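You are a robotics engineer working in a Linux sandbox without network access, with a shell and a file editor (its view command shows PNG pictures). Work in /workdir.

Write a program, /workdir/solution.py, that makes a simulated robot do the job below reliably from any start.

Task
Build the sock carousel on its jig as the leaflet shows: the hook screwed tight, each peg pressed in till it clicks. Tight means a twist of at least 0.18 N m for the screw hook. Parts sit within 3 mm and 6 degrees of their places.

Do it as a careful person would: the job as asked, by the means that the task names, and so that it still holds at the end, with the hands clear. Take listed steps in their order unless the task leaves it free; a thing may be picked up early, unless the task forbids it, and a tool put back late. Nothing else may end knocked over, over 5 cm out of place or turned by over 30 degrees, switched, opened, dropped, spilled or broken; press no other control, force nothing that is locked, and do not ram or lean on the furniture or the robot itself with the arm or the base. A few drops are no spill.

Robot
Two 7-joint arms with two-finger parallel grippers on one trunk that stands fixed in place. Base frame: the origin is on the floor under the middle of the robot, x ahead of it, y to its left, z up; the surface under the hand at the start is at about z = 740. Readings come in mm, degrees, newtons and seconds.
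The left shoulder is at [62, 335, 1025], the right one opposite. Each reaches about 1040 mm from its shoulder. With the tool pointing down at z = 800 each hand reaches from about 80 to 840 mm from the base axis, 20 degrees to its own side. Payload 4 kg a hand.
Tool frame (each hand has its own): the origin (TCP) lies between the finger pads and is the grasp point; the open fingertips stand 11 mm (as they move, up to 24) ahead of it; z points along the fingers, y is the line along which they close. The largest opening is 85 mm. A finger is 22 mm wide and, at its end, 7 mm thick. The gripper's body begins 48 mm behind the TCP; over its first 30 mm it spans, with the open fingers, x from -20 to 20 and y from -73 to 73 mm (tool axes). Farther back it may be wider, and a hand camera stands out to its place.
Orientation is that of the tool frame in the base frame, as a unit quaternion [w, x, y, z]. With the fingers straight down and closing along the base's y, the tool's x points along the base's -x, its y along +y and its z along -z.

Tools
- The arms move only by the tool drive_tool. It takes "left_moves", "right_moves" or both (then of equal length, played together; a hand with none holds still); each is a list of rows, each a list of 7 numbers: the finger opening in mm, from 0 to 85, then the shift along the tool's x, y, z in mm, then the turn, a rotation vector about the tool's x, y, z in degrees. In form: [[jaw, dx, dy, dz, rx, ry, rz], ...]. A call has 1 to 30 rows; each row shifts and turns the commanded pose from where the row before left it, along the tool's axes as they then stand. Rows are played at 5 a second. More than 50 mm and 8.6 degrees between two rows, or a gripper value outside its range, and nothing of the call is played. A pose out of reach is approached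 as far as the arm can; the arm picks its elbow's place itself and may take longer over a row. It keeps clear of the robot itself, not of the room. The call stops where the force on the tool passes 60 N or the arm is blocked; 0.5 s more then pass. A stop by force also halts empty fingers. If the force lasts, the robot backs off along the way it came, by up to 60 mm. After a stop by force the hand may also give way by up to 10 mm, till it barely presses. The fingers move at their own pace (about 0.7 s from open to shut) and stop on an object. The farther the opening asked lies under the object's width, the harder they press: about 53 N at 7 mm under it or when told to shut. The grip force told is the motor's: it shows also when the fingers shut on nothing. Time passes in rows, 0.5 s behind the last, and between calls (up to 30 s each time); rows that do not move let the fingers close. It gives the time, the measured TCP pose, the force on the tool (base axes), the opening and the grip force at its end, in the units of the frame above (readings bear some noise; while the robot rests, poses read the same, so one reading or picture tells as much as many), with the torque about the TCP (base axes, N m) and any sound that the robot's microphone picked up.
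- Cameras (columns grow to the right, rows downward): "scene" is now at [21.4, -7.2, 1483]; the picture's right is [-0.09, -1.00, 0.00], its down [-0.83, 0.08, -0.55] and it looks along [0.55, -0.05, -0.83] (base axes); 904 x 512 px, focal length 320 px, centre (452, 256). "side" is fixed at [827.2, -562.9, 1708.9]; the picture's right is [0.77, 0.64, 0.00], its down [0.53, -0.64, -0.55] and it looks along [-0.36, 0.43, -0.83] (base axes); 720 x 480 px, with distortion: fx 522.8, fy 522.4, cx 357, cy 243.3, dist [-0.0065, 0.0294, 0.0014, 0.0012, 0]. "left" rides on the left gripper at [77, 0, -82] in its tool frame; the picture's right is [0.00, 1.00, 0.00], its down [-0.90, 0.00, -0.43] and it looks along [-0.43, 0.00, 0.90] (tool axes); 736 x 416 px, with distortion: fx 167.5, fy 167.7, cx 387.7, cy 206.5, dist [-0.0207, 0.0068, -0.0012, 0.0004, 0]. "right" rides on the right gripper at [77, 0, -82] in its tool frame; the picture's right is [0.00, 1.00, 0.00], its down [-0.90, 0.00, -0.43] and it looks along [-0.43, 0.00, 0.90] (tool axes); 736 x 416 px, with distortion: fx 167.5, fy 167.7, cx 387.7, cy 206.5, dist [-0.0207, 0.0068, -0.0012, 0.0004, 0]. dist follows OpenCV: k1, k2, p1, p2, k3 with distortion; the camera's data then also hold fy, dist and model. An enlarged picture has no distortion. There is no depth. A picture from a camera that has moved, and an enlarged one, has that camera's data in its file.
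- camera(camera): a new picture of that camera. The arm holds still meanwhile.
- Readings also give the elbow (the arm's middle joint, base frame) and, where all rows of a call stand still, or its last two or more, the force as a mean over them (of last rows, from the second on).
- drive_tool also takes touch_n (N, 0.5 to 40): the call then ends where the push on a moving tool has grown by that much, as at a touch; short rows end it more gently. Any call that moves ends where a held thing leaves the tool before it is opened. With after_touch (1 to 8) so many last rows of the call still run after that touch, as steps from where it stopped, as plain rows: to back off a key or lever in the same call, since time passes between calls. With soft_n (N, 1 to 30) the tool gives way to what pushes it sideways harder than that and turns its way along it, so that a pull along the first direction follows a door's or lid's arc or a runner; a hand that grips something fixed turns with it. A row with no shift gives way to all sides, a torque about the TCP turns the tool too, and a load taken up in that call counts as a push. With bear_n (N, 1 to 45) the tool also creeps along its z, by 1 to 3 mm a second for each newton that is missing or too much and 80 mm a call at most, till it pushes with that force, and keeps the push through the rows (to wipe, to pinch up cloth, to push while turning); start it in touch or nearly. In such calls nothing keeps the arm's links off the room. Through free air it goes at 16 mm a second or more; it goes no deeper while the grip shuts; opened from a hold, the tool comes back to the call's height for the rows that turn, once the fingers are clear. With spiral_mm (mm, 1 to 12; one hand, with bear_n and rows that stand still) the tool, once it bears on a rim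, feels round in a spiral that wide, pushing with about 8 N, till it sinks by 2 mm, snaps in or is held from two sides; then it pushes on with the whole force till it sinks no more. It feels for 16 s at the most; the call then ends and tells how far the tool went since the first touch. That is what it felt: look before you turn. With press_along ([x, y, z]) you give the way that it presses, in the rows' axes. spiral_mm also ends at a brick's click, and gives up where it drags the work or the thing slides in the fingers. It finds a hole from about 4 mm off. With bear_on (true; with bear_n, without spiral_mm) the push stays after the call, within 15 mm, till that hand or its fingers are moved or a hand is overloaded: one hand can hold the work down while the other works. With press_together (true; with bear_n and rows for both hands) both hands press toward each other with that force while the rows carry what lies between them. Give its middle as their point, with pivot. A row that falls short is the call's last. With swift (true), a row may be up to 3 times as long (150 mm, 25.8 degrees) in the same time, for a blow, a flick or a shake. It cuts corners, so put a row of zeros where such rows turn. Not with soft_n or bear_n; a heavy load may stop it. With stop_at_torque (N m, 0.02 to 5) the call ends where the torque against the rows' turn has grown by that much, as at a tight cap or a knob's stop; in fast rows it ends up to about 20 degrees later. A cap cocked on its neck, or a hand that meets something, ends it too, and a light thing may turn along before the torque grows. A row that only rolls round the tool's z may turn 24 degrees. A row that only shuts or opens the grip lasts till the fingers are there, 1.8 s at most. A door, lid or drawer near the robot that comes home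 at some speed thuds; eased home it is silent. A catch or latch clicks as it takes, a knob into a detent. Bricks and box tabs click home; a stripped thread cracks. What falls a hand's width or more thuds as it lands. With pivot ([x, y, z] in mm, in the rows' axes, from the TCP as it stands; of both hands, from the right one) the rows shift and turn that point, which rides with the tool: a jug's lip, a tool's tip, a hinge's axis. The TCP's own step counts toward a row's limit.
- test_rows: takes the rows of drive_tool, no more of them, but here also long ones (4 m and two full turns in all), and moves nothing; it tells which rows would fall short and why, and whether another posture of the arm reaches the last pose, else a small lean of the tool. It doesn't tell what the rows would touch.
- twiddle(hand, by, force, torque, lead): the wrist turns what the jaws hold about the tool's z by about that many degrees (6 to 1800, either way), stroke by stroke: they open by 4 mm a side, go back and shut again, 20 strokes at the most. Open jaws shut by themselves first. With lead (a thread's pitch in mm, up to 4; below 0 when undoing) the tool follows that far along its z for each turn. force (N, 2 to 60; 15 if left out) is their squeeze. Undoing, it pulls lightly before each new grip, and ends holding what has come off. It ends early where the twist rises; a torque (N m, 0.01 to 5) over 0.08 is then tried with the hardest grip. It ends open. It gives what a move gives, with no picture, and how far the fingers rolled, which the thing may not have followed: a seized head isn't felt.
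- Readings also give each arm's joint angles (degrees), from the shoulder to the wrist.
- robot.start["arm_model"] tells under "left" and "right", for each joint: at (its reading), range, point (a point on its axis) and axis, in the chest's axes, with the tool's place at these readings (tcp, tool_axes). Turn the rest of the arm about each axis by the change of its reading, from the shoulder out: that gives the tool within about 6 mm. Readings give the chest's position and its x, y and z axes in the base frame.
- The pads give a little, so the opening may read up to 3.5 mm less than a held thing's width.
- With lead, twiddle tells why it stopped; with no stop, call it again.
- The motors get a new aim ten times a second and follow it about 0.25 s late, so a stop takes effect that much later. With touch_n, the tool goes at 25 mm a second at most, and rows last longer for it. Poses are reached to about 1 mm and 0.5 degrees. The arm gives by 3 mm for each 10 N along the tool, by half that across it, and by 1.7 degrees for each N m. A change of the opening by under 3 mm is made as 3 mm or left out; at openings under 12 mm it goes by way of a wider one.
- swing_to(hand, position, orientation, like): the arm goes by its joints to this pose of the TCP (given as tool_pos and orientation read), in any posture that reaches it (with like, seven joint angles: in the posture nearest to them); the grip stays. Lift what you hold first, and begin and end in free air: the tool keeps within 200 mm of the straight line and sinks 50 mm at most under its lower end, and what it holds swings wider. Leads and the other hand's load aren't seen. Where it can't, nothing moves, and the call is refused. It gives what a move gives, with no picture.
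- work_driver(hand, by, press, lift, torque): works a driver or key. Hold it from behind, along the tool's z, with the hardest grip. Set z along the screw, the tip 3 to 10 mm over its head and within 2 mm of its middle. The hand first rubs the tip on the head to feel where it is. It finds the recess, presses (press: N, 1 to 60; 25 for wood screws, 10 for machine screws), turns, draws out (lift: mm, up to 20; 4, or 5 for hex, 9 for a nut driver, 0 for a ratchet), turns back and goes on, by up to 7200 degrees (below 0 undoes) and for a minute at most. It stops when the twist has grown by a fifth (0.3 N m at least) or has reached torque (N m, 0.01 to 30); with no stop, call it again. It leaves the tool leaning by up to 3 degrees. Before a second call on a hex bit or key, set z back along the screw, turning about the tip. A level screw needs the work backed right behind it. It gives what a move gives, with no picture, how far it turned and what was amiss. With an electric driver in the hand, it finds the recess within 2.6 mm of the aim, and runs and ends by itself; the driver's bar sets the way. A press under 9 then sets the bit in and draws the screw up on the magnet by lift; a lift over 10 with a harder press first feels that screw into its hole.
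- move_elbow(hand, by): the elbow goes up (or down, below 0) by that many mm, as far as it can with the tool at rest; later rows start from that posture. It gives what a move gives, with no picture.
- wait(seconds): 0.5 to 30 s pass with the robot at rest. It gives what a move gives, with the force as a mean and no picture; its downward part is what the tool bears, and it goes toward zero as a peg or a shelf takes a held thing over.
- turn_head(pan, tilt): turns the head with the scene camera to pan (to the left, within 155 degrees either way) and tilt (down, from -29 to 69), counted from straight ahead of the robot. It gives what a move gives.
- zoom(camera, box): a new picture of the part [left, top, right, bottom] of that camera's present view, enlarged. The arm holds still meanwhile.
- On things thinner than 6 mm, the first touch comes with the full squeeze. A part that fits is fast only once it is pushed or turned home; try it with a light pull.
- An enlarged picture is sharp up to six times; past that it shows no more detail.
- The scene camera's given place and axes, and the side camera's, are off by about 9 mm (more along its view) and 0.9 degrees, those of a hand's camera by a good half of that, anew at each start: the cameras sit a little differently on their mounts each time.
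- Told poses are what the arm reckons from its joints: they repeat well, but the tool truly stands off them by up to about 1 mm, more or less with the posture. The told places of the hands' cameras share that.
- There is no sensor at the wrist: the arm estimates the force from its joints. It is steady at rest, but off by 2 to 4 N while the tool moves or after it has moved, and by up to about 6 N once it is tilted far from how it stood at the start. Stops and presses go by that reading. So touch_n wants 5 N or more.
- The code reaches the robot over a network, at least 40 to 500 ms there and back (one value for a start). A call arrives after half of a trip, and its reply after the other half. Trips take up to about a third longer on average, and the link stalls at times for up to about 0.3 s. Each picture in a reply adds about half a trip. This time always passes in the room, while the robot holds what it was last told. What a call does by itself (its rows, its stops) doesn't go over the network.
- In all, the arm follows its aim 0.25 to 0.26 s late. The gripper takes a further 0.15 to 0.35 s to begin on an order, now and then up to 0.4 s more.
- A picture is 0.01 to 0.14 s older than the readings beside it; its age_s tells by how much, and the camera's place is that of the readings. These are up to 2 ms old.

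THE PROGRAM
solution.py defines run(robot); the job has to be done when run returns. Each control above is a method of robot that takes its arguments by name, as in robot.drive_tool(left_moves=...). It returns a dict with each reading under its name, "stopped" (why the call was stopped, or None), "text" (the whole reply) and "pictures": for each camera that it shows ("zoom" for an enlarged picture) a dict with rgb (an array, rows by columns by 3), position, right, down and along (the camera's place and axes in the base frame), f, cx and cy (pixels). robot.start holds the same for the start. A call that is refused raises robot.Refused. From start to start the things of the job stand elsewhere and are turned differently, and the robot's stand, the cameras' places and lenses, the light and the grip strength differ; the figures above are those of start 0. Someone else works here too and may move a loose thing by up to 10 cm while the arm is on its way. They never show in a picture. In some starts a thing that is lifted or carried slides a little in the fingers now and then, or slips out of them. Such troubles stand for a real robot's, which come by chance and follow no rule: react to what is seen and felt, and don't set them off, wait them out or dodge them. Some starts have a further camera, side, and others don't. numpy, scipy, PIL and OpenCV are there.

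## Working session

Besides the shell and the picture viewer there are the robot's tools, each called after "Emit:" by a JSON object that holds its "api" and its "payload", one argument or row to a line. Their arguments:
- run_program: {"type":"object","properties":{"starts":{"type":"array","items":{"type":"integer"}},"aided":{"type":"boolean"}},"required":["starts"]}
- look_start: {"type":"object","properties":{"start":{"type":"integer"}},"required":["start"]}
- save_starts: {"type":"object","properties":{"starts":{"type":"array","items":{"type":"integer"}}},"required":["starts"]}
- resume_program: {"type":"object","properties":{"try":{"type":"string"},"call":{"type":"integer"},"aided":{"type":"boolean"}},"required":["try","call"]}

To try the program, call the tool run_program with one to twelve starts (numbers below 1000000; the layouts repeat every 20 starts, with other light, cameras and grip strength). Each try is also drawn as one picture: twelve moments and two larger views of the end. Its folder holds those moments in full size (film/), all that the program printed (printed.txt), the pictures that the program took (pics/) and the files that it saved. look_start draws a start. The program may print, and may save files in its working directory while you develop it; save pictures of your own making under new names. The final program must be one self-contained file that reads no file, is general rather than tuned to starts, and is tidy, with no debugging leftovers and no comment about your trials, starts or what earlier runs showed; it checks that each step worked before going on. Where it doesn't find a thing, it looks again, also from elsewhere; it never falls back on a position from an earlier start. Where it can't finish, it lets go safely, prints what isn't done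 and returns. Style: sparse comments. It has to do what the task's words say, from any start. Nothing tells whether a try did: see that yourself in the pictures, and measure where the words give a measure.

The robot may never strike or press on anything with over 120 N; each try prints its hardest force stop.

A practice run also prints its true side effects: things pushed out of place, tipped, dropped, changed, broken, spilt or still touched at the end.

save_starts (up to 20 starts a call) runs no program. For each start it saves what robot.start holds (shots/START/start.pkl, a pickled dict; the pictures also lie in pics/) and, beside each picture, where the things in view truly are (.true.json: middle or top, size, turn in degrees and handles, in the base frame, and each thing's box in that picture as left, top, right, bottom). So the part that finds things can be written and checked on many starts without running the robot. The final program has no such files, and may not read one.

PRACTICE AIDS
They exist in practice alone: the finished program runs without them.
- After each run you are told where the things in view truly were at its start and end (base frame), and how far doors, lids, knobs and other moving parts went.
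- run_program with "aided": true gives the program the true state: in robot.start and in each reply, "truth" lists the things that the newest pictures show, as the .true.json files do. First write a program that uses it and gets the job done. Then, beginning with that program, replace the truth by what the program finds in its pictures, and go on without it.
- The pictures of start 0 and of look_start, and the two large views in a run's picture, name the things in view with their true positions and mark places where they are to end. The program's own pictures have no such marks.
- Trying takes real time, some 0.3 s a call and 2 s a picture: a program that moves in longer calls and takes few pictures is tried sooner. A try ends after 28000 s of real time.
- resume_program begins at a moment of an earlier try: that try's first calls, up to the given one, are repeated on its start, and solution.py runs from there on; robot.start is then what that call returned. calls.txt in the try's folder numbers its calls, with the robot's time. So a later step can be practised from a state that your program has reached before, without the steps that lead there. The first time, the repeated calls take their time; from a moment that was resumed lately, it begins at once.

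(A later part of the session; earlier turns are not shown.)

Emit:
{"api": "run_program", "payload": {
  "starts": [101,109,240,210,221,219,250,269,298,234,283,273]
}}

```text
start 101: the program ran to its end; ended at 1232 s after 824 calls; force stops 0; side effects: none; picture: runs/047_start101/film.png
truly, at the start (base frame, mm): carousel hub middle [640.0, -13.0, 763.0], turned 86.0 degrees; carousel arm middle [455.0, 357.0, 746.0], turned -172.0 degrees; carousel arm middle [314.0, 304.0, 746.0], turned 90.0 degrees; carousel arm middle [447.0, 215.0, 746.0], turned -120.0 degrees; carousel arm middle [573.0, 226.0, 746.0], turned 41.0 degrees; hub cover middle [710.0, -257.0, 745.0], turned -79.0 degrees; red hanging peg middle [471.0, -215.0, 787.0], turned -80.0 degrees; yellow hanging peg middle [539.0, -253.0, 787.0], turned -80.0 degrees; red hanging peg middle [548.0, -303.0, 787.0], turned -80.0 degrees; yellow hanging peg middle [498.0, -363.0, 787.0], turned -80.0 degrees; red hanging peg middle [480.0, -264.0, 787.0], turned -80.0 degrees; yellow hanging peg middle [530.0, -204.0, 787.0], turned -80.0 degrees; red hanging peg middle [489.0, -313.0, 787.0], turned -80.0 degrees; yellow hanging peg middle [557.0, -352.0, 787.0], turned -80.0 degrees; screw hook middle [445.0, -485.0, 751.0], turned -96.0 degrees; peg rest middle [514.0, -283.0, 775.0], turned -80.0 degrees
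truly, at the end (base frame, mm): carousel hub middle [413.0, 0.0, 833.0], turned -135.0 degrees; carousel arm middle [352.0, -60.0, 828.0], turned -135.0 degrees; carousel arm middle [353.0, 61.0, 828.0], turned 135.0 degrees; carousel arm middle [474.0, -60.0, 828.0], turned -45.0 degrees; carousel arm middle [474.0, 60.0, 828.0], turned 45.0 degrees; hub cover middle [413.0, 1.0, 839.0], turned 10.0 degrees; red hanging peg middle [349.0, -63.0, 811.0], turned 46.0 degrees; yellow hanging peg middle [313.0, 101.0, 811.0], turned 136.0 degrees; red hanging peg middle [477.0, 63.0, 811.0], turned 46.0 degrees; yellow hanging peg middle [514.0, -99.0, 811.0], turned -43.0 degrees; red hanging peg middle [350.0, 64.0, 811.0], turned -44.0 degrees; yellow hanging peg middle [313.0, -100.0, 811.0], turned 46.0 degrees; red hanging peg middle [477.0, -63.0, 811.0], turned -43.0 degrees; yellow hanging peg middle [514.0, 100.0, 811.0], turned 47.0 degrees; screw hook middle [413.0, 0.0, 885.0], turned -136.0 degrees; peg rest middle [514.0, -283.0, 775.0], turned -80.0 degrees
[814] The carousel is built.
[824] real 1492s robot 1231.7 calls 824 views 123

start 109: the program ran to its end; ended at 929 s after 647 calls; force stops 0; side effects: none; picture: runs/047_start109/film.png
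truly, at the start (base frame, mm): carousel hub middle [413.0, -471.0, 763.0], turned -44.0 degrees; carousel arm middle [422.0, 275.0, 746.0], turned -103.0 degrees; carousel arm middle [504.0, 422.0, 746.0], turned 111.0 degrees; carousel arm middle [342.0, 331.0, 746.0], turned 101.0 degrees; carousel arm middle [626.0, 271.0, 746.0], turned 70.0 degrees; hub cover middle [663.0, -71.0, 745.0], turned -139.0 degrees; red hanging peg middle [349.0, -148.0, 787.0], turned -75.0 degrees; yellow hanging peg middle [419.0, -182.0, 787.0], turned -75.0 degrees; red hanging peg middle [432.0, -230.0, 787.0], turned -75.0 degrees; yellow hanging peg middle [386.0, -293.0, 787.0], turned -75.0 degrees; red hanging peg middle [361.0, -197.0, 787.0], turned -75.0 degrees; yellow hanging peg middle [407.0, -133.0, 787.0], turned -75.0 degrees; red hanging peg middle [374.0, -245.0, 787.0], turned -75.0 degrees; yellow hanging peg middle [444.0, -278.0, 787.0], turned -75.0 degrees; screw hook middle [578.0, -208.0, 751.0], turned 57.0 degrees; peg rest middle [396.0, -213.0, 775.0], turned -75.0 degrees
truly, at the end (base frame, mm): carousel hub middle [464.0, 50.0, 833.0], turned 134.0 degrees; carousel arm middle [403.0, -11.0, 828.0], turned -135.0 degrees; carousel arm middle [524.0, -11.0, 828.0], turned -45.0 degrees; carousel arm middle [403.0, 111.0, 828.0], turned 135.0 degrees; carousel arm middle [524.0, 110.0, 828.0], turned 45.0 degrees; hub cover middle [464.0, 50.0, 839.0], turned -177.0 degrees; red hanging peg middle [400.0, 113.0, 811.0], turned -43.0 degrees; yellow hanging peg middle [563.0, 150.0, 811.0], turned 46.0 degrees; red hanging peg middle [527.0, -13.0, 811.0], turned -44.0 degrees; yellow hanging peg middle [364.0, 150.0, 811.0], turned -43.0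 degrees; red hanging peg middle [527.0, 113.0, 811.0], turned 46.0 degrees; yellow hanging peg middle [363.0, -50.0, 811.0], turned 46.0 degrees; red hanging peg middle [400.0, -13.0, 811.0], turned 47.0 degrees; yellow hanging peg middle [563.0, -50.0, 811.0], turned -45.0 degrees; screw hook middle [463.0, 49.0, 885.0], turned -128.0 degrees; peg rest middle [396.0, -213.0, 775.0], turned -75.0 degrees
[637] The carousel is built.
[647] real 1127s robot 929.1 calls 647 views 123

start 240: the program ran to its end; ended at 1250 s after 709 calls; force stops 0; side effects: none; picture: runs/047_start240/film.png
truly, at the start (base frame, mm): carousel hub middle [621.0, -120.0, 763.0], turned 48.0 degrees; carousel arm middle [403.0, 219.0, 746.0], turned 57.0 degrees; carousel arm middle [657.0, 194.0, 746.0], turned -67.0 degrees; carousel arm middle [517.0, 270.0, 746.0], turned -108.0 degrees; carousel arm middle [725.0, 436.0, 746.0], turned -78.0 degrees; hub cover middle [486.0, -458.0, 745.0], turned 24.0 degrees; red hanging peg middle [410.0, -183.0, 787.0], turned -87.0 degrees; yellow hanging peg middle [472.0, -229.0, 787.0], turned -87.0 degrees; red hanging peg middle [475.0, -279.0, 787.0], turned -87.0 degrees; yellow hanging peg middle [418.0, -333.0, 787.0], turned -87.0 degrees; red hanging peg middle [413.0, -233.0, 787.0], turned -87.0 degrees; yellow hanging peg middle [469.0, -180.0, 787.0], turned -87.0 degrees; red hanging peg middle [415.0, -283.0, 787.0], turned -87.0 degrees; yellow hanging peg middle [478.0, -329.0, 787.0], turned -87.0 degrees; screw hook middle [580.0, -247.0, 751.0], turned 168.0 degrees; peg rest middle [444.0, -256.0, 775.0], turned -87.0 degrees
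truly, at the end (base frame, mm): carousel hub middle [513.0, 50.0, 833.0], turned 132.0 degrees; carousel arm middle [574.0, -11.0, 828.0], turned -44.0 degrees; carousel arm middle [575.0, 111.0, 828.0], turned 45.0 degrees; carousel arm middle [453.0, 111.0, 828.0], turned 135.0 degrees; carousel arm middle [453.0, -10.0, 828.0], turned -134.0 degrees; hub cover middle [512.0, 50.0, 839.0], turned -138.0 degrees; red hanging peg middle [578.0, 113.0, 811.0], turned 44.0 degrees; yellow hanging peg middle [414.0, -51.0, 811.0], turned 48.0 degrees; red hanging peg middle [577.0, -14.0, 811.0], turned -43.0 degrees; yellow hanging peg middle [413.0, 150.0, 811.0], turned 138.0 degrees; red hanging peg middle [450.0, -13.0, 811.0], turned 48.0 degrees; yellow hanging peg middle [614.0, 150.0, 811.0], turned 45.0 degrees; red hanging peg middle [450.0, 114.0, 811.0], turned 138.0 degrees; yellow hanging peg middle [615.0, -50.0, 811.0], turned -43.0 degrees; screw hook middle [512.0, 50.0, 885.0], turned 168.0 degrees; peg rest middle [444.0, -256.0, 775.0], turned -87.0 degrees
[699] The carousel is built.
[709] real 1451s robot 1249.9 calls 709 views 123

start 210: the program ran to its end; ended at 1355 s after 835 calls; force stops 0; side effects: none; picture: runs/047_start210/film.png
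truly, at the start (base frame, mm): carousel hub middle [504.0, -286.0, 763.0], turned 96.0 degrees; carousel arm middle [256.0, 386.0, 746.0], turned -144.0 degrees; carousel arm middle [472.0, 373.0, 746.0], turned -84.0 degrees; carousel arm middle [387.0, 323.0, 746.0], turned -69.0 degrees; carousel arm middle [559.0, 276.0, 746.0], turned -86.0 degrees; hub cover middle [545.0, 28.0, 745.0], turned -174.0 degrees; red hanging peg middle [297.0, -147.0, 787.0], turned -93.0 degrees; yellow hanging peg middle [355.0, -200.0, 787.0], turned -93.0 degrees; red hanging peg middle [352.0, -250.0, 787.0], turned -93.0 degrees; yellow hanging peg middle [290.0, -297.0, 787.0], turned -93.0 degrees; red hanging peg middle [295.0, -197.0, 787.0], turned -93.0 degrees; yellow hanging peg middle [357.0, -150.0, 787.0], turned -93.0 degrees; red hanging peg middle [292.0, -247.0, 787.0], turned -93.0 degrees; yellow hanging peg middle [349.0, -300.0, 787.0], turned -93.0 degrees; screw hook middle [517.0, -107.0, 751.0], turned -11.0 degrees; carousel leaflet middle [708.0, 183.0, 873.0], turned -94.0 degrees
truly, at the end (base frame, mm): carousel hub middle [363.0, 100.0, 833.0], turned 135.0 degrees; carousel arm middle [325.0, 545.0, 746.0], turned -152.0 degrees; carousel arm middle [424.0, 160.0, 828.0], turned 45.0 degrees; carousel arm middle [387.0, 323.0, 746.0], turned -69.0 degrees; carousel arm middle [559.0, 276.0, 746.0], turned -86.0 degrees; hub cover middle [545.0, 28.0, 745.0], turned -174.0 degrees; red hanging peg middle [297.0, -147.0, 787.0], turned -93.0 degrees; yellow hanging peg middle [355.0, -200.0, 787.0], turned -93.0 degrees; red hanging peg middle [352.0, -250.0, 787.0], turned -93.0 degrees; yellow hanging peg middle [290.0, -297.0, 787.0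], turned -93.0 degrees; red hanging peg middle [295.0, -197.0, 787.0], turned -93.0 degrees; yellow hanging peg middle [357.0, -150.0, 787.0], turned -93.0 degrees; red hanging peg middle [292.0, -247.0, 787.0], turned -93.0 degrees; yellow hanging peg middle [349.0, -300.0, 787.0], turned -93.0 degrees; screw hook middle [517.0, -107.0, 751.0], turned -11.0 degrees; peg rest middle [323.0, -224.0, 775.0], turned -93.0 degrees
[64] Trying again: the left camera doesn't show the jig clearly.
[166] Trying again: the right hand can't get there that way.
[171] Trying again: the right hand can't get there that way.
[175] Trying again: the right hand can't get there that way.
[181] Trying again: the arm isn't where it was.
[346] Trying again: the fingers met something on the way to the arm.
[393] Trying again: the arm isn't where it was.
[466] Trying again: the arm has slipped in or out of the left hand.
[543] Trying again: the place for the arm doesn't look as it should.
[589] Trying again: the place for the arm doesn't look as it should.
[635] Trying again: the place for the arm doesn't look as it should.
[681] Trying again: the place for the arm doesn't look as it should.
[727] Trying again: the place for the arm doesn't look as it should.
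[773] Trying again: the place for the arm doesn't look as it should.
[819] Trying again: the place for the arm doesn't look as it should.
[819] Stopped: one step failed again and again. Not done: arm, arm, arm, cover, hook, red peg, red peg, red peg, red peg, yellow peg, yellow peg, yellow peg, yellow peg
[835] real 1306s robot 1355.3 calls 835 views 225

start 221: the program ran to its end; ended at 1030 s after 706 calls; force stops 0; side effects: none; picture: runs/047_start221/film.png
truly, at the start (base frame, mm): carousel hub middle [640.0, -13.0, 763.0], turned 86.0 degrees; carousel arm middle [455.0, 357.0, 746.0], turned -172.0 degrees; carousel arm middle [314.0, 304.0, 746.0], turned 90.0 degrees; carousel arm middle [447.0, 215.0, 746.0], turned -120.0 degrees; carousel arm middle [573.0, 226.0, 746.0], turned 41.0 degrees; hub cover middle [710.0, -257.0, 745.0], turned -79.0 degrees; red hanging peg middle [471.0, -215.0, 787.0], turned -80.0 degrees; yellow hanging peg middle [539.0, -253.0, 787.0], turned -80.0 degrees; red hanging peg middle [548.0, -303.0, 787.0], turned -80.0 degrees; yellow hanging peg middle [498.0, -363.0, 787.0], turned -80.0 degrees; red hanging peg middle [480.0, -264.0, 787.0], turned -80.0 degrees; yellow hanging peg middle [530.0, -204.0, 787.0], turned -80.0 degrees; red hanging peg middle [489.0, -313.0, 787.0], turned -80.0 degrees; yellow hanging peg middle [557.0, -352.0, 787.0], turned -80.0 degrees; screw hook middle [445.0, -485.0, 751.0], turned -96.0 degrees; peg rest middle [514.0, -283.0, 775.0], turned -80.0 degrees
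truly, at the end (base frame, mm): carousel hub middle [413.0, 0.0, 833.0], turned -135.0 degrees; carousel arm middle [353.0, -61.0, 828.0], turned -135.0 degrees; carousel arm middle [353.0, 61.0, 828.0], turned 135.0 degrees; carousel arm middle [475.0, -60.0, 828.0], turned -45.0 degrees; carousel arm middle [474.0, 61.0, 828.0], turned 45.0 degrees; hub cover middle [413.0, 0.0, 839.0], turned -152.0 degrees; red hanging peg middle [350.0, -63.0, 811.0], turned 47.0 degrees; yellow hanging peg middle [313.0, 100.0, 811.0], turned 137.0 degrees; red hanging peg middle [477.0, 64.0, 811.0], turned 48.0 degrees; yellow hanging peg middle [514.0, -100.0, 811.0], turned -44.0 degrees; red hanging peg middle [350.0, 64.0, 811.0], turned 137.0 degrees; yellow hanging peg middle [314.0, -100.0, 811.0], turned 47.0 degrees; red hanging peg middle [477.0, -63.0, 811.0], turned 136.0 degrees; yellow hanging peg middle [514.0, 101.0, 811.0], turned 47.0 degrees; screw hook middle [413.0, 0.0, 885.0], turned -142.0 degrees; peg rest middle [514.0, -283.0, 775.0], turned -80.0 degrees
[166] Trying again: the arm isn't where it was.
[696] The carousel is built.
[706] real 1185s robot 1029.5 calls 706 views 136

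start 219: the program ran to its end; ended at 1413 s after 801 calls; force stops 1, the hardest at 60 N; side effects: none; picture: runs/047_start219/film.png
truly, at the start (base frame, mm): carousel hub middle [621.0, -234.0, 763.0], turned 16.0 degrees; carousel arm middle [484.0, 346.0, 746.0], turned -99.0 degrees; carousel arm middle [611.0, 376.0, 746.0], turned 4.0 degrees; carousel arm middle [620.0, -19.0, 746.0], turned 79.0 degrees; carousel arm middle [665.0, 233.0, 746.0], turned -177.0 degrees; hub cover middle [357.0, -180.0, 745.0], turned -93.0 degrees; red hanging peg middle [437.0, -291.0, 787.0], turned -76.0 degrees; yellow hanging peg middle [507.0, -326.0, 787.0], turned -76.0 degrees; red hanging peg middle [519.0, -374.0, 787.0], turned -76.0 degrees; yellow hanging peg middle [473.0, -437.0, 787.0], turned -76.0 degrees; red hanging peg middle [449.0, -340.0, 787.0], turned -76.0 degrees; yellow hanging peg middle [495.0, -277.0, 787.0], turned -76.0 degrees; red hanging peg middle [461.0, -389.0, 787.0], turned -76.0 degrees; yellow hanging peg middle [531.0, -423.0, 787.0], turned -76.0 degrees; screw hook middle [572.0, -143.0, 751.0], turned 77.0 degrees; peg rest middle [484.0, -357.0, 775.0], turned -76.0 degrees
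truly, at the end (base frame, mm): carousel hub middle [463.0, 0.0, 833.0], turned 46.0 degrees; carousel arm middle [524.0, -61.0, 828.0], turned -45.0 degrees; carousel arm middle [525.0, 61.0, 828.0], turned 45.0 degrees; carousel arm middle [403.0, 61.0, 828.0], turned 135.0 degrees; carousel arm middle [403.0, -60.0, 828.0], turned -136.0 degrees; hub cover middle [464.0, 1.0, 839.0], turned 105.0 degrees; red hanging peg middle [400.0, -63.0, 811.0], turned 45.0 degrees; yellow hanging peg middle [363.0, 101.0, 811.0], turned 136.0 degrees; red hanging peg middle [527.0, 64.0, 811.0], turned 46.0 degrees; yellow hanging peg middle [564.0, -100.0, 811.0], turned -45.0 degrees; red hanging peg middle [400.0, 64.0, 811.0], turned 135.0 degrees; yellow hanging peg middle [363.0, -99.0, 811.0], turned 44.0 degrees; red hanging peg middle [527.0, -63.0, 811.0], turned 135.0 degrees; yellow hanging peg middle [565.0, 100.0, 811.0], turned 47.0 degrees; screw hook middle [462.0, 0.0, 885.0], turned -154.0 degrees; peg rest middle [484.0, -357.0, 775.0], turned -76.0 degrees
[214] Trying again: the hands can't meet to pass the hook.
[328] Trying again: the hand was stopped while it turned the hook.
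[791] The carousel is built.
[801] real 1552s robot 1412.4 calls 801 views 147

start 250: the program ran to its end; ended at 1128 s after 654 calls; force stops 0; side effects: none; picture: runs/047_start250/film.png
truly, at the start (base frame, mm): carousel hub middle [504.0, -286.0, 763.0], turned 96.0 degrees; carousel arm middle [256.0, 386.0, 746.0], turned -144.0 degrees; carousel arm middle [472.0, 373.0, 746.0], turned -84.0 degrees; carousel arm middle [387.0, 323.0, 746.0], turned -69.0 degrees; carousel arm middle [559.0, 276.0, 746.0], turned -86.0 degrees; hub cover middle [545.0, 28.0, 745.0], turned -174.0 degrees; red hanging peg middle [297.0, -147.0, 787.0], turned -93.0 degrees; yellow hanging peg middle [355.0, -200.0, 787.0], turned -93.0 degrees; red hanging peg middle [352.0, -250.0, 787.0], turned -93.0 degrees; yellow hanging peg middle [290.0, -297.0, 787.0], turned -93.0 degrees; red hanging peg middle [295.0, -197.0, 787.0], turned -93.0 degrees; yellow hanging peg middle [357.0, -150.0, 787.0], turned -93.0 degrees; red hanging peg middle [292.0, -247.0, 787.0], turned -93.0 degrees; yellow hanging peg middle [350.0, -300.0, 787.0], turned -93.0 degrees; screw hook middle [517.0, -107.0, 751.0], turned -11.0 degrees; peg rest middle [323.0, -223.0, 775.0], turned -93.0 degrees
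truly, at the end (base frame, mm): carousel hub middle [363.0, 100.0, 833.0], turned 131.0 degrees; carousel arm middle [303.0, 161.0, 828.0], turned 136.0 degrees; carousel arm middle [424.0, 161.0, 828.0], turned 45.0 degrees; carousel arm middle [424.0, 39.0, 828.0], turned -44.0 degrees; carousel arm middle [302.0, 39.0, 828.0], turned -134.0 degrees; hub cover middle [362.0, 100.0, 839.0], turned 144.0 degrees; red hanging peg middle [300.0, 164.0, 811.0], turned -45.0 degrees; yellow hanging peg middle [464.0, 0.0, 811.0], turned -46.0 degrees; red hanging peg middle [299.0, 36.0, 811.0], turned -135.0 degrees; yellow hanging peg middle [263.0, -1.0, 811.0], turned -134.0 degrees; red hanging peg middle [427.0, 36.0, 811.0], turned -46.0 degrees; yellow hanging peg middle [263.0, 201.0, 811.0], turned -46.0 degrees; red hanging peg middle [427.0, 163.0, 811.0], turned 44.0 degrees; yellow hanging peg middle [464.0, 200.0, 811.0], turned 45.0 degrees; screw hook middle [362.0, 100.0, 885.0], turned 147.0 degrees; peg rest middle [324.0, -223.0, 775.0], turned -93.0 degrees
[110] Trying again: the right hand can't get there that way.
[115] Trying again: the right hand can't get there that way.
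[644] The carousel is built.
[654] real 1329s robot 1127.7 calls 654 views 125

start 269: the program ran to its end; ended at 1001 s after 685 calls; force stops 0; side effects: none; picture: runs/047_start269/film.png
truly, at the start (base frame, mm): carousel hub middle [413.0, -471.0, 763.0], turned -44.0 degrees; carousel arm middle [422.0, 275.0, 746.0], turned -103.0 degrees; carousel arm middle [504.0, 423.0, 746.0], turned 111.0 degrees; carousel arm middle [342.0, 331.0, 746.0], turned 102.0 degrees; carousel arm middle [626.0, 271.0, 746.0], turned 70.0 degrees; hub cover middle [663.0, -71.0, 745.0], turned -139.0 degrees; red hanging peg middle [349.0, -148.0, 787.0], turned -75.0 degrees; yellow hanging peg middle [419.0, -181.0, 787.0], turned -75.0 degrees; red hanging peg middle [432.0, -230.0, 787.0], turned -75.0 degrees; yellow hanging peg middle [386.0, -293.0, 787.0], turned -75.0 degrees; red hanging peg middle [361.0, -197.0, 787.0], turned -75.0 degrees; yellow hanging peg middle [407.0, -133.0, 787.0], turned -75.0 degrees; red hanging peg middle [374.0, -245.0, 787.0], turned -75.0 degrees; yellow hanging peg middle [445.0, -278.0, 787.0], turned -75.0 degrees; screw hook middle [578.0, -208.0, 751.0], turned 57.0 degrees; peg rest middle [397.0, -213.0, 775.0], turned -75.0 degrees
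truly, at the end (base frame, mm): carousel hub middle [463.0, 50.0, 833.0], turned 135.0 degrees; carousel arm middle [525.0, -10.0, 828.0], turned -45.0 degrees; carousel arm middle [524.0, 111.0, 828.0], turned 45.0 degrees; carousel arm middle [403.0, 111.0, 828.0], turned 135.0 degrees; carousel arm middle [403.0, -11.0, 828.0], turned -135.0 degrees; hub cover middle [463.0, 50.0, 839.0], turned -52.0 degrees; red hanging peg middle [400.0, 114.0, 811.0], turned 134.0 degrees; yellow hanging peg middle [564.0, 150.0, 811.0], turned 45.0 degrees; red hanging peg middle [527.0, -13.0, 811.0], turned -47.0 degrees; yellow hanging peg middle [363.0, 151.0, 811.0], turned -47.0 degrees; red hanging peg middle [527.0, 113.0, 811.0], turned 45.0 degrees; yellow hanging peg middle [364.0, -50.0, 811.0], turned 43.0 degrees; red hanging peg middle [401.0, -13.0, 811.0], turned 44.0 degrees; yellow hanging peg middle [564.0, -50.0, 811.0], turned 132.0 degrees; screw hook middle [463.0, 50.0, 885.0], turned -139.0 degrees; peg rest middle [396.0, -213.0, 775.0], turned -75.0 degrees
[675] The carousel is built.
[685] real 1216s robot 1000.7 calls 685 views 123

start 298: the program ran to its end; ended at 1417 s after 1003 calls; force stops 1, the hardest at 60 N; side effects: none; picture: runs/047_start298/film.png
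truly, at the start (base frame, mm): carousel hub middle [503.0, -330.0, 763.0], turned -110.0 degrees; carousel arm middle [527.0, 431.0, 746.0], turned 72.0 degrees; carousel arm middle [651.0, 370.0, 746.0], turned 94.0 degrees; carousel arm middle [455.0, 384.0, 746.0], turned 94.0 degrees; carousel arm middle [769.0, 315.0, 746.0], turned -105.0 degrees; hub cover middle [804.0, 27.0, 745.0], turned -165.0 degrees; red hanging peg middle [586.0, -174.0, 787.0], turned -90.0 degrees; yellow hanging peg middle [646.0, -224.0, 787.0], turned -90.0 degrees; red hanging peg middle [646.0, -274.0, 787.0], turned -90.0 degrees; yellow hanging peg middle [586.0, -324.0, 787.0], turned -90.0 degrees; red hanging peg middle [586.0, -224.0, 787.0], turned -90.0 degrees; yellow hanging peg middle [646.0, -174.0, 787.0], turned -90.0 degrees; red hanging peg middle [586.0, -274.0, 787.0], turned -90.0 degrees; yellow hanging peg middle [646.0, -324.0, 787.0], turned -90.0 degrees; screw hook middle [774.0, -162.0, 751.0], turned 66.0 degrees; peg rest middle [616.0, -249.0, 775.0], turned -90.0 degrees
truly, at the end (base frame, mm): carousel hub middle [613.0, 100.0, 833.0], turned -137.0 degrees; carousel arm middle [552.0, 161.0, 828.0], turned 135.0 degrees; carousel arm middle [674.0, 161.0, 828.0], turned 45.0 degrees; carousel arm middle [674.0, 39.0, 828.0], turned -44.0 degrees; carousel arm middle [552.0, 40.0, 828.0], turned -135.0 degrees; hub cover middle [612.0, 100.0, 839.0], turned -145.0 degrees; red hanging peg middle [677.0, 164.0, 811.0], turned 45.0 degrees; yellow hanging peg middle [513.0, 201.0, 811.0], turned -45.0 degrees; red hanging peg middle [677.0, 36.0, 811.0], turned -44.0 degrees; yellow hanging peg middle [714.0, 0.0, 811.0], turned -44.0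 degrees; red hanging peg middle [549.0, 38.0, 811.0], turned 43.0 degrees; yellow hanging peg middle [513.0, 1.0, 811.0], turned 43.0 degrees; red hanging peg middle [550.0, 164.0, 811.0], turned -44.0 degrees; yellow hanging peg middle [714.0, 201.0, 811.0], turned 46.0 degrees; screw hook middle [612.0, 100.0, 885.0], turned -176.0 degrees; peg rest middle [616.0, -249.0, 775.0], turned -90.0 degrees
[113] Trying again: the arm has slipped in or out of the left hand.
[362] Trying again: the hand was stopped while it turned the hook.
[993] The carousel is built.
[1003] real 1637s robot 1417.4 calls 1003 views 189

start 234: the program ran to its end; ended at 1346 s after 757 calls; force stops 1, the hardest at 60 N; side effects: none; picture: runs/047_start234/film.png
truly, at the start (base frame, mm): carousel hub middle [664.0, -112.0, 763.0], turned 61.0 degrees; carousel arm middle [690.0, 215.0, 746.0], turned 151.0 degrees; carousel arm middle [490.0, 308.0, 746.0], turned -119.0 degrees; carousel arm middle [588.0, 383.0, 746.0], turned -81.0 degrees; carousel arm middle [660.0, 369.0, 746.0], turned 100.0 degrees; hub cover middle [714.0, 0.0, 745.0], turned 89.0 degrees; red hanging peg middle [478.0, -146.0, 787.0], turned -79.0 degrees; yellow hanging peg middle [547.0, -183.0, 787.0], turned -79.0 degrees; red hanging peg middle [557.0, -232.0, 787.0], turned -79.0 degrees; yellow hanging peg middle [508.0, -293.0, 787.0], turned -79.0 degrees; red hanging peg middle [488.0, -195.0, 787.0], turned -79.0 degrees; yellow hanging peg middle [537.0, -134.0, 787.0], turned -79.0 degrees; red hanging peg middle [498.0, -244.0, 787.0], turned -79.0 degrees; yellow hanging peg middle [567.0, -281.0, 787.0], turned -79.0 degrees; screw hook middle [667.0,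 -287.0, 751.0], turned 162.0 degrees; peg rest middle [523.0, -213.0, 775.0], turned -79.0 degrees
truly, at the end (base frame, mm): carousel hub middle [513.0, 50.0, 833.0], turned 134.0 degrees; carousel arm middle [453.0, -10.0, 828.0], turned -135.0 degrees; carousel arm middle [453.0, 111.0, 828.0], turned 135.0 degrees; carousel arm middle [574.0, 111.0, 828.0], turned 45.0 degrees; carousel arm middle [575.0, -11.0, 828.0], turned -45.0 degrees; hub cover middle [514.0, 50.0, 839.0], turned 96.0 degrees; red hanging peg middle [577.0, 113.0, 811.0], turned 45.0 degrees; yellow hanging peg middle [414.0, -50.0, 811.0], turned 47.0 degrees; red hanging peg middle [578.0, -14.0, 811.0], turned 136.0 degrees; yellow hanging peg middle [413.0, 151.0, 811.0], turned 134.0 degrees; red hanging peg middle [450.0, -13.0, 811.0], turned 47.0 degrees; yellow hanging peg middle [614.0, 150.0, 811.0], turned 46.0 degrees; red hanging peg middle [450.0, 114.0, 811.0], turned -45.0 degrees; yellow hanging peg middle [614.0, -50.0, 811.0], turned 134.0 degrees; screw hook middle [513.0, 50.0, 885.0], turned -144.0 degrees; peg rest middle [523.0, -213.0, 775.0], turned -79.0 degrees
[301] Trying again: the hand was stopped while it turned the hook.
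[747] The carousel is built.
[757] real 1487s robot 1346.2 calls 757 views 147

start 283: the program ran to its end; ended at 1297 s after 704 calls; force stops 0; side effects: none; picture: runs/047_start283/film.png
truly, at the start (base frame, mm): carousel hub middle [340.0, -133.0, 763.0], turned -144.0 degrees; carousel arm middle [366.0, 289.0, 746.0], turned 60.0 degrees; carousel arm middle [266.0, 203.0, 746.0], turned 77.0 degrees; carousel arm middle [461.0, 362.0, 746.0], turned -88.0 degrees; carousel arm middle [578.0, 284.0, 746.0], turned -59.0 degrees; hub cover middle [369.0, -414.0, 745.0], turned -161.0 degrees; red hanging peg middle [437.0, -152.0, 787.0], turned -89.0 degrees; yellow hanging peg middle [498.0, -201.0, 787.0], turned -89.0 degrees; red hanging peg middle [499.0, -251.0, 787.0], turned -89.0 degrees; yellow hanging peg middle [440.0, -302.0, 787.0], turned -89.0 degrees; red hanging peg middle [438.0, -202.0, 787.0], turned -89.0 degrees; yellow hanging peg middle [497.0, -151.0, 787.0], turned -89.0 degrees; red hanging peg middle [439.0, -252.0, 787.0], turned -89.0 degrees; yellow hanging peg middle [500.0, -301.0, 787.0], turned -89.0 degrees; screw hook middle [612.0, -135.0, 751.0], turned -21.0 degrees; peg rest middle [468.0, -227.0, 775.0], turned -89.0 degrees
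truly, at the end (base frame, mm): carousel hub middle [414.0, 50.0, 833.0], turned -135.0 degrees; carousel arm middle [474.0, 111.0, 828.0], turned 45.0 degrees; carousel arm middle [474.0, -10.0, 828.0], turned -45.0 degrees; carousel arm middle [353.0, 111.0, 828.0], turned 135.0 degrees; carousel arm middle [353.0, -10.0, 828.0], turned -135.0 degrees; hub cover middle [413.0, 51.0, 839.0], turned 127.0 degrees; red hanging peg middle [477.0, 114.0, 811.0], turned -133.0 degrees; yellow hanging peg middle [313.0, -50.0, 811.0], turned 45.0 degrees; red hanging peg middle [350.0, 113.0, 811.0], turned -47.0 degrees; yellow hanging peg middle [514.0, -50.0, 811.0], turned 134.0 degrees; red hanging peg middle [350.0, -13.0, 811.0], turned 44.0 degrees; yellow hanging peg middle [513.0, 151.0, 811.0], turned 48.0 degrees; red hanging peg middle [477.0, -13.0, 811.0], turned 135.0 degrees; yellow hanging peg middle [313.0, 150.0, 811.0], turned -45.0 degrees; screw hook middle [413.0, 50.0, 885.0], turned -126.0 degrees; peg rest middle [468.0, -227.0, 775.0], turned -89.0 degrees
[694] The carousel is built.
[704] real 1448s robot 1296.7 calls 704 views 127

start 273: the program ran to its end; ended at 1110 s after 688 calls; force stops 0; side effects: none; picture: runs/047_start273/film.png
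truly, at the start (base frame, mm): carousel hub middle [671.0, 13.0, 763.0], turned -69.0 degrees; carousel arm middle [366.0, 294.0, 746.0], turned 73.0 degrees; carousel arm middle [515.0, 267.0, 746.0], turned -83.0 degrees; carousel arm middle [661.0, 314.0, 746.0], turned 105.0 degrees; carousel arm middle [585.0, 122.0, 746.0], turned 18.0 degrees; hub cover middle [699.0, -416.0, 745.0], turned -82.0 degrees; red hanging peg middle [403.0, -280.0, 787.0], turned -94.0 degrees; yellow hanging peg middle [459.0, -334.0, 787.0], turned -94.0 degrees; red hanging peg middle [456.0, -384.0, 787.0], turned -94.0 degrees; yellow hanging peg middle [392.0, -429.0, 787.0], turned -94.0 degrees; red hanging peg middle [399.0, -329.0, 787.0], turned -94.0 degrees; yellow hanging peg middle [463.0, -284.0, 787.0], turned -94.0 degrees; red hanging peg middle [396.0, -379.0, 787.0], turned -94.0 degrees; yellow hanging peg middle [452.0, -433.0, 787.0], turned -94.0 degrees; screw hook middle [555.0, -436.0, 751.0], turned -112.0 degrees; peg rest middle [427.0, -356.0, 775.0], turned -94.0 degrees
truly, at the end (base frame, mm): carousel hub middle [464.0, -50.0, 833.0], turned -45.0 degrees; carousel arm middle [525.0, 11.0, 828.0], turned 45.0 degrees; carousel arm middle [525.0, -111.0, 828.0], turned -45.0 degrees; carousel arm middle [403.0, 11.0, 828.0], turned 135.0 degrees; carousel arm middle [403.0, -111.0, 828.0], turned -135.0 degrees; hub cover middle [463.0, -50.0, 839.0], turned -36.0 degrees; red hanging peg middle [400.0, -113.0, 811.0], turned 44.0 degrees; yellow hanging peg middle [364.0, 51.0, 811.0], turned -46.0 degrees; red hanging peg middle [527.0, 14.0, 811.0], turned 44.0 degrees; yellow hanging peg middle [564.0, -150.0, 811.0], turned -46.0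 degrees; red hanging peg middle [400.0, 14.0, 811.0], turned 135.0 degrees; yellow hanging peg middle [364.0, -150.0, 811.0], turned 44.0 degrees; red hanging peg middle [528.0, -113.0, 811.0], turned -46.0 degrees; yellow hanging peg middle [564.0, 51.0, 811.0], turned 45.0 degrees; screw hook middle [463.0, -50.0, 885.0], turned -140.0 degrees; peg rest middle [427.0, -356.0, 775.0], turned -94.0 degrees
[158] Trying again: the fingers met something on the way to the arm.
[678] The carousel is built.
[688] real 1260s robot 1109.6 calls 688 views 135
```

```bash
cd /workdir && ls && ls runs | tail -30 && wc -l src/*.py solution.py && cat work/mk.sh && cat work/dbg2.py
```

```text
bak
pics
runs
shots
solution.py
src
start0
work
034_start48
034_start49
035_start47
036_start40
037_start44
038_start48
039_start100
039_start101
039_start102
039_start103
039_start104
039_start105
039_start106
039_start107
039_start108
039_start109
039_start110
039_start111
047_start101
047_start109
047_start210
047_start219
047_start221
047_start234
047_start240
047_start250
047_start269
047_start273
047_start283
047_start298
   234 src/a_geo.py
   185 src/b_parts.py
   137 src/c_kinds.py
   244 src/d_view.py
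   194 src/e_hand.py
   204 src/f_find.py
   199 src/g_plan.py
   755 src/h_job.py
     8 src/y_run.py
  2319 solution.py
  4479 total
#!/bin/bash
cd /workdir; cat src/[a-y]_*.py "$@" > solution.py; python -c "compile(open('solution.py').read(),'s','exec')"; wc -l solution.py


# ======== development only
import pickle, time, traceback, os
np.set_printoptions(precision=2, suppress=True, linewidth=200)
VIEWS, FITS, STUDIES, TRUTH, JOB, LAST, REL, STATES = [], [], [], [], [], {}, {}, {}
def ps(T): return f"{T[:3,3]} rv{rotvec(T)}"
def dump(): pickle.dump(dict(views=VIEWS, fits=FITS, truth=TRUTH, states=STATES, studies=STUDIES), open('log2.pkl', 'wb'))
NCALL = [0]; SABOTAGE = False
_out = open('trace.txt', 'w'); _print = print
def print(*a):
    _print(*a, file=_out, flush=True)
    if not str(a[0]).startswith((' ', '[')): _print(f'[{NCALL[0]}]', *a)
NAMES = {'hub': 'carousel hub', 'arm': 'carousel arm', 'cover': 'hub cover', 'hook': 'screw hook', 'red peg': 'red', 'yellow peg': 'yellow'}
def _kn(k): return next(n for n in KINDS if KINDS[n] is k)
def _sh(s): return (s.solids, s.corners)
def _wrap():
    global fit, stray_pose, traces, sits
    z0, d0, f0, s0, tr0, si0 = Hand.zoom, Hand.drive, fit, stray_pose, traces, sits
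    def zoom(self, middle, share):
        v = z0(self, middle, share); v.n = len(VIEWS)
        VIEWS.append(dict(png=cv2.imencode('.jpg', v.rgb, [1, 97])[1], f=v.f, centre=v.centre, told=v.told, pose=v.pose, solids=v.mask.solids, corners=v.mask.corners, side=self.side, grey=self.grey, gap=self.gap, call=NCALL[0], truth=LAST.get('truth')))
        return v
    def drive(self, rows, **o):
        r = d0(self, rows, **o)
        st = str(r['stopped'])
        if r['stopped'] or r.get('heard') or 'out of reach' in r['text']:
            st = 'touch' if 'changed by as much' in st else 'torque' if 'torque grew' in st else st[:150]
            print(f"      [{NCALL[0]}] t{r['t']} {self.side} {self.pose[:3,3]} F{self.read('force')} gap {self.gap} heard {r.get('heard')} {'OUT OF REACH' if 'out of reach' in r['text'] else ''} {st}")
        return r
    def fit2(views, shape, T, spread=FLAT, reaches=FINE):
        T2, s = f0(views, shape, T, spread, reaches)
        who = [f.name for f in traceback.extract_stack()[-7:-1]]
        v = views[0]
        if not {'lying', 'refine', 'stray_pose'} & set(who):
            p, _ = v.visible(shape, T2)
            who = [w for w in who if w not in ('match', 'best_lie', 'sits', 'sits2', '<listcomp>', '<genexpr>')][-1]
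            FITS.append(dict(view=v.n, who=who, T0=T, T=T2, share=s, px=v.project(apply(T2, p)).astype(np.float32)))
            e = sum(w.explained(shape, T2) for w in views)
            print(f"    v{v.n} {who} {ps(inv(T) @ T2)} {s:.2f} x {e[0] / (e[1] + 1e-6):.2f}")
        return T2, s
    def stray(views, kind, spot, alike):
        t = time.time(); r = s0(views, kind, spot, alike)
        STUDIES.append(dict(what='stray', views=[(v.n, _sh(v.mask)) for v in views], kind=_kn(kind), spot=spot, alike=_sh(alike), r=r))
        tru = [(x['centre'], x['tilt']) for v in views for x in VIEWS[v.n]['truth'] or [] if x['name'].startswith(NAMES[kind.name])]
        tru = min(tru, key=lambda x: np.linalg.norm(spot - x[0]), default=None)
        print(f"  study#{len(STUDIES) - 1} {kind.name} v{views[0].n}.. spot {spot.round()} score {r[0]:.2f}", r[1] is not None and f"mid {apply(r[1], (kind.shape.cloud.min(0) + kind.shape.cloud.max(0)) / 2)} tilt {tilt(r[1]):.0f}", 'true', tru, f'{time.time() - t:.0f}s')
        return r
    def traces2(views, colour, alike):
        r = tr0(views, colour, alike)
        STUDIES.append(dict(what='traces', views=[(v.n, _sh(v.mask)) for v in views], colour=colour, alike=_sh(alike), r=r))
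        print(f"  traces#{len(STUDIES) - 1} {colour}", [x.round().tolist() for x in r])
        return r
    Hand.zoom, Hand.drive, fit, stray_pose, traces = zoom, drive, fit2, stray, traces2
    def traced(cls, name, after=None):
        f = getattr(cls, name)
        def g(self, *a, **k):
            tag = ' '.join(x.side if isinstance(x, Hand) else x.kind.name + (f'#{self.seats.index(x)}' if isinstance(x, Seat) else '') if hasattr(x, 'kind') else '' for x in a)
            print(f"[{NCALL[0]}] t{LAST.get('t')} {name} {tag}")
            r = f(self, *a, **k)
            if after: after(self, r, *a)
            return r
        setattr(cls, name, g)
    traced(Bench, 'survey', lambda j, r: print('   ', [(p.kind.name, *p.pose[:3, 3].round().astype(int).tolist(), round(tilt(p.pose))) for p in j.loose if p.lie or tilt(p.pose) > 5 or p.kind.shape is not PEG], ''.join(p.kind.name[0] for p in j.loose if p.kind.shape is PEG), 'missing', [k.name for k in j.missing()]))
    traced(Bench, 'review', lambda j, r: print('   ', ''.join('.fD'[s.filled + s.done] for s in j.seats)))
    traced(Bench, 'calibrate', lambda j, r, h: print('   mount', ps(h.mount), 'jig', ps(inv(j.jig) @ h.jig)))
    traced(Carrier, 'grasp', lambda j, h, *a: print('    pick', h.side, h.part.kind.name, h.pose[:3, 3], 'gap', h.read('finger_gap'), 'lean', round(tilt(h.pose @ FLIP)), 'posture', np.round(h.posture(h.pose))))
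    traced(Builder, 'insert', lambda j, r, h, *a: print('    miss', (h.pose - r @ h.hold.pose @ h.bias)[:3, 3], 'F', h.force, 'posture', np.round(h.posture(h.pose))))
    for n in ('pass_on', 'set_down', 'extract'): traced(Carrier, n)
    traced(Builder, 'screw'); traced(Builder, 'press')
    sw = Hand.swing
    def swing(self, T, j):
        a = self.read('joint angles'); sw(self, T, j); print('  swing', self.side, a, '->', self.read('joint angles'), self.reply['stopped'])
    Hand.swing = swing
    t0 = Builder.twist
    def twist(self, hand, angle, *a, **k):
        r = t0(self, hand, angle, *a, **k)
        if angle > 0: print(f"      twist {angle:.0f} {hand.pose[:3,3]} F{hand.force} Tz {hand.read('torque')[2]} j7 {hand.read('joint angles')[6]} gap {hand.read('finger_gap')} elbow {hand.read('elbow')}")
        return r
    Builder.twist = twist
_wrap()
def tpose(r, side):
    w, x, y, z = r[side + '_orientation']; T = shift(*r[side + '_tool_pos']); T[:3, :3] = Rotation.from_quat([x, y, z, w]).as_matrix(); return T
def watch(r, name):
    TRUTH.append(dict(call=NCALL[0], t=r.get('t'), left=tpose(r, 'left'), right=tpose(r, 'right'), gaps=(r['left_finger_gap'], r['right_finger_gap']), truth=r['truth']))
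    for h in JOB[0].hands:
        if not h.part: REL.pop(h.side, None); continue
        T = tpose(r, h.side)
        c = [t for t in r['truth'] if t['name'].startswith(NAMES[h.part.kind.name])]
        if not c: continue
        e = apply(T @ inv(h.hold.pose), (h.part.kind.shape.cloud.min(0) + h.part.kind.shape.cloud.max(0)) / 2)
        t = min(c, key=lambda t: np.linalg.norm(e - t['centre'])); q = apply(inv(T), t['centre'])
        if h.side in REL and np.linalg.norm(q - REL[h.side]) > 2.2: print(f"      TRUTH [{NCALL[0]}] {h.side} {t['name']} in hand {REL[h.side]} -> {q} at {t['centre']} tilt {t['tilt']} gap {r[h.side + '_finger_gap']}"); REL[h.side] = q
        REL.setdefault(h.side, q)
def _pp(p): return p and (_kn(p.kind), p.pose, p.kind.lies.index(p.lie) if p.lie else None, p.stray)
def state(j):
    return pickle.loads(pickle.dumps(dict(jig=j.jig, rest=j.rest, leaflet=j.leaflet, seats=[(s.filled, s.done, s.place) for s in j.seats], loose=[_pp(p) for p in j.loose], doubted=j.doubted,
        hands=[dict(mount=h.mount, bias=h.bias, jig=h.jig, jaw=h.jaw, part=_pp(h.part), hold=h.part and (h.hold.pose, h.hold.width), lens={k: h.lens[k] for k in ('f', 'cx', 'cy')}) for h in j.hands])))
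for _n in ('advance', 'withdraw'):
    def _w(f):
        def g(self, *a): STATES[NCALL[0]] = state(self); return f(self, *a)
        return g
    setattr(Builder, _n, _w(getattr(Builder, _n)))
_init = Bench.__init__
def _i(self, robot): _init(self, robot); JOB.append(self)
Bench.__init__ = _i
KNOWN = [1692.5, 1672.7, 1613.5, 1613.6, 1659.7, 1679.1, 1718.5, 1693.1, 1664.7, 1680.0, 1660.8, 1686.6, 1713.0, 1671.3, 1698.2, 1660.8, 1642.6, 1395.3, 1478.7, 1563.4]
SAB = dict(on=False, left=0, part=None, rows=None)
def sabotage(k):
    """test drops: the fingers are opened on the way"""
    h = JOB[0].holder()
    if not SAB['on'] or not h or f'{h.side}_moves' not in k: return
    rng = SAB['rng']
    if SAB['part'] is not h.part:
        SAB['part'], SAB['rows'] = h.part, None
        SAB['near'] = None
        if SAB['left'] and rng.random() < SAB_P[h.part.kind.name]:
            if rng.random() < SAB_NEAR: SAB['near'] = rng.uniform(120, 230)
            else: SAB['rows'] = int(rng.integers(*SAB_ROWS)) + 3 * (h.part.kind.shape is PEG)
    rows = k[f'{h.side}_moves'] = [list(r) for r in k[f'{h.side}_moves']]
    if SAB['near'] and 'touch_n' not in k and h.pose[2, 3] > 0:
        T = h.aim
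        for i, r in enumerate(rows):
            T = T @ nudge(r[1:])
            if np.linalg.norm((T - JOB[0].jig)[:2, 3]) < SAB['near'] and np.linalg.norm((T - h.aim)[:2, 3]) > 20: SAB['rows'], SAB['near'] = i, None; break
    if SAB['rows'] is None: return
    if 'touch_n' in k: SAB['rows'] = None; return
    if SAB['rows'] < len(rows):
        for r in rows[SAB['rows']:]: r[0] = min(85, h.hold.width + 25)
        print(f'SABOTAGE {h.part.kind.name} row {SAB["rows"]}/{len(rows)} from {h.pose[:3, 3]}'); SAB['rows'] = None; SAB['left'] -= 1
        h.jaw = rows[-1][0]; SAB['fell'] = h
    else: SAB['rows'] -= len(rows)
_ch = Hand.check_hold
def _check(self):
    if SAB.get('fell') is self:
        SAB['fell'] = None; self.grip(0)
    _ch(self)
Hand.check_hold = _check
SAB_P = {'hub': .15, 'arm': .05, 'cover': .25, 'hook': .25, 'red peg': .3, 'yellow peg': .4}; SAB_ROWS = (0, 6); SAB_NEAR = .8
class Spy:
    def __init__(self, robot): self._r = robot; self.start = robot.start; self.Refused = robot.Refused
    def __getattr__(self, name):
        f = getattr(self._r, name)
        def g(**k):
            NCALL[0] += 1
            if name == 'drive_tool' and JOB: sabotage(k)
            r = f(**k)
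            LAST.update({x: r[x] for x in ('t', 'truth') if x in r})
            if 'truth' in r and 'left_tool_pos' in r and JOB: watch(r, name)
            if name == 'test_rows' and 'would fall short' in r['text']: print('      TEST', r['text'][:260].replace('\n', ' '))
            return r
        return g
_run = run
def run(robot):
    t = time.time()
    sig = round(float(np.sum(robot.start['pictures']['left']['position'])), 1)
    if SABOTAGE and sig not in KNOWN: SAB.update(on=True, left=3, rng=np.random.default_rng(int(sig * 10)))
    try: _run(Spy(robot))
    finally: dump(); print(f'real {time.time() - t:.0f}s robot {LAST.get("t")} calls {NCALL[0]} views {len(VIEWS)}')
```

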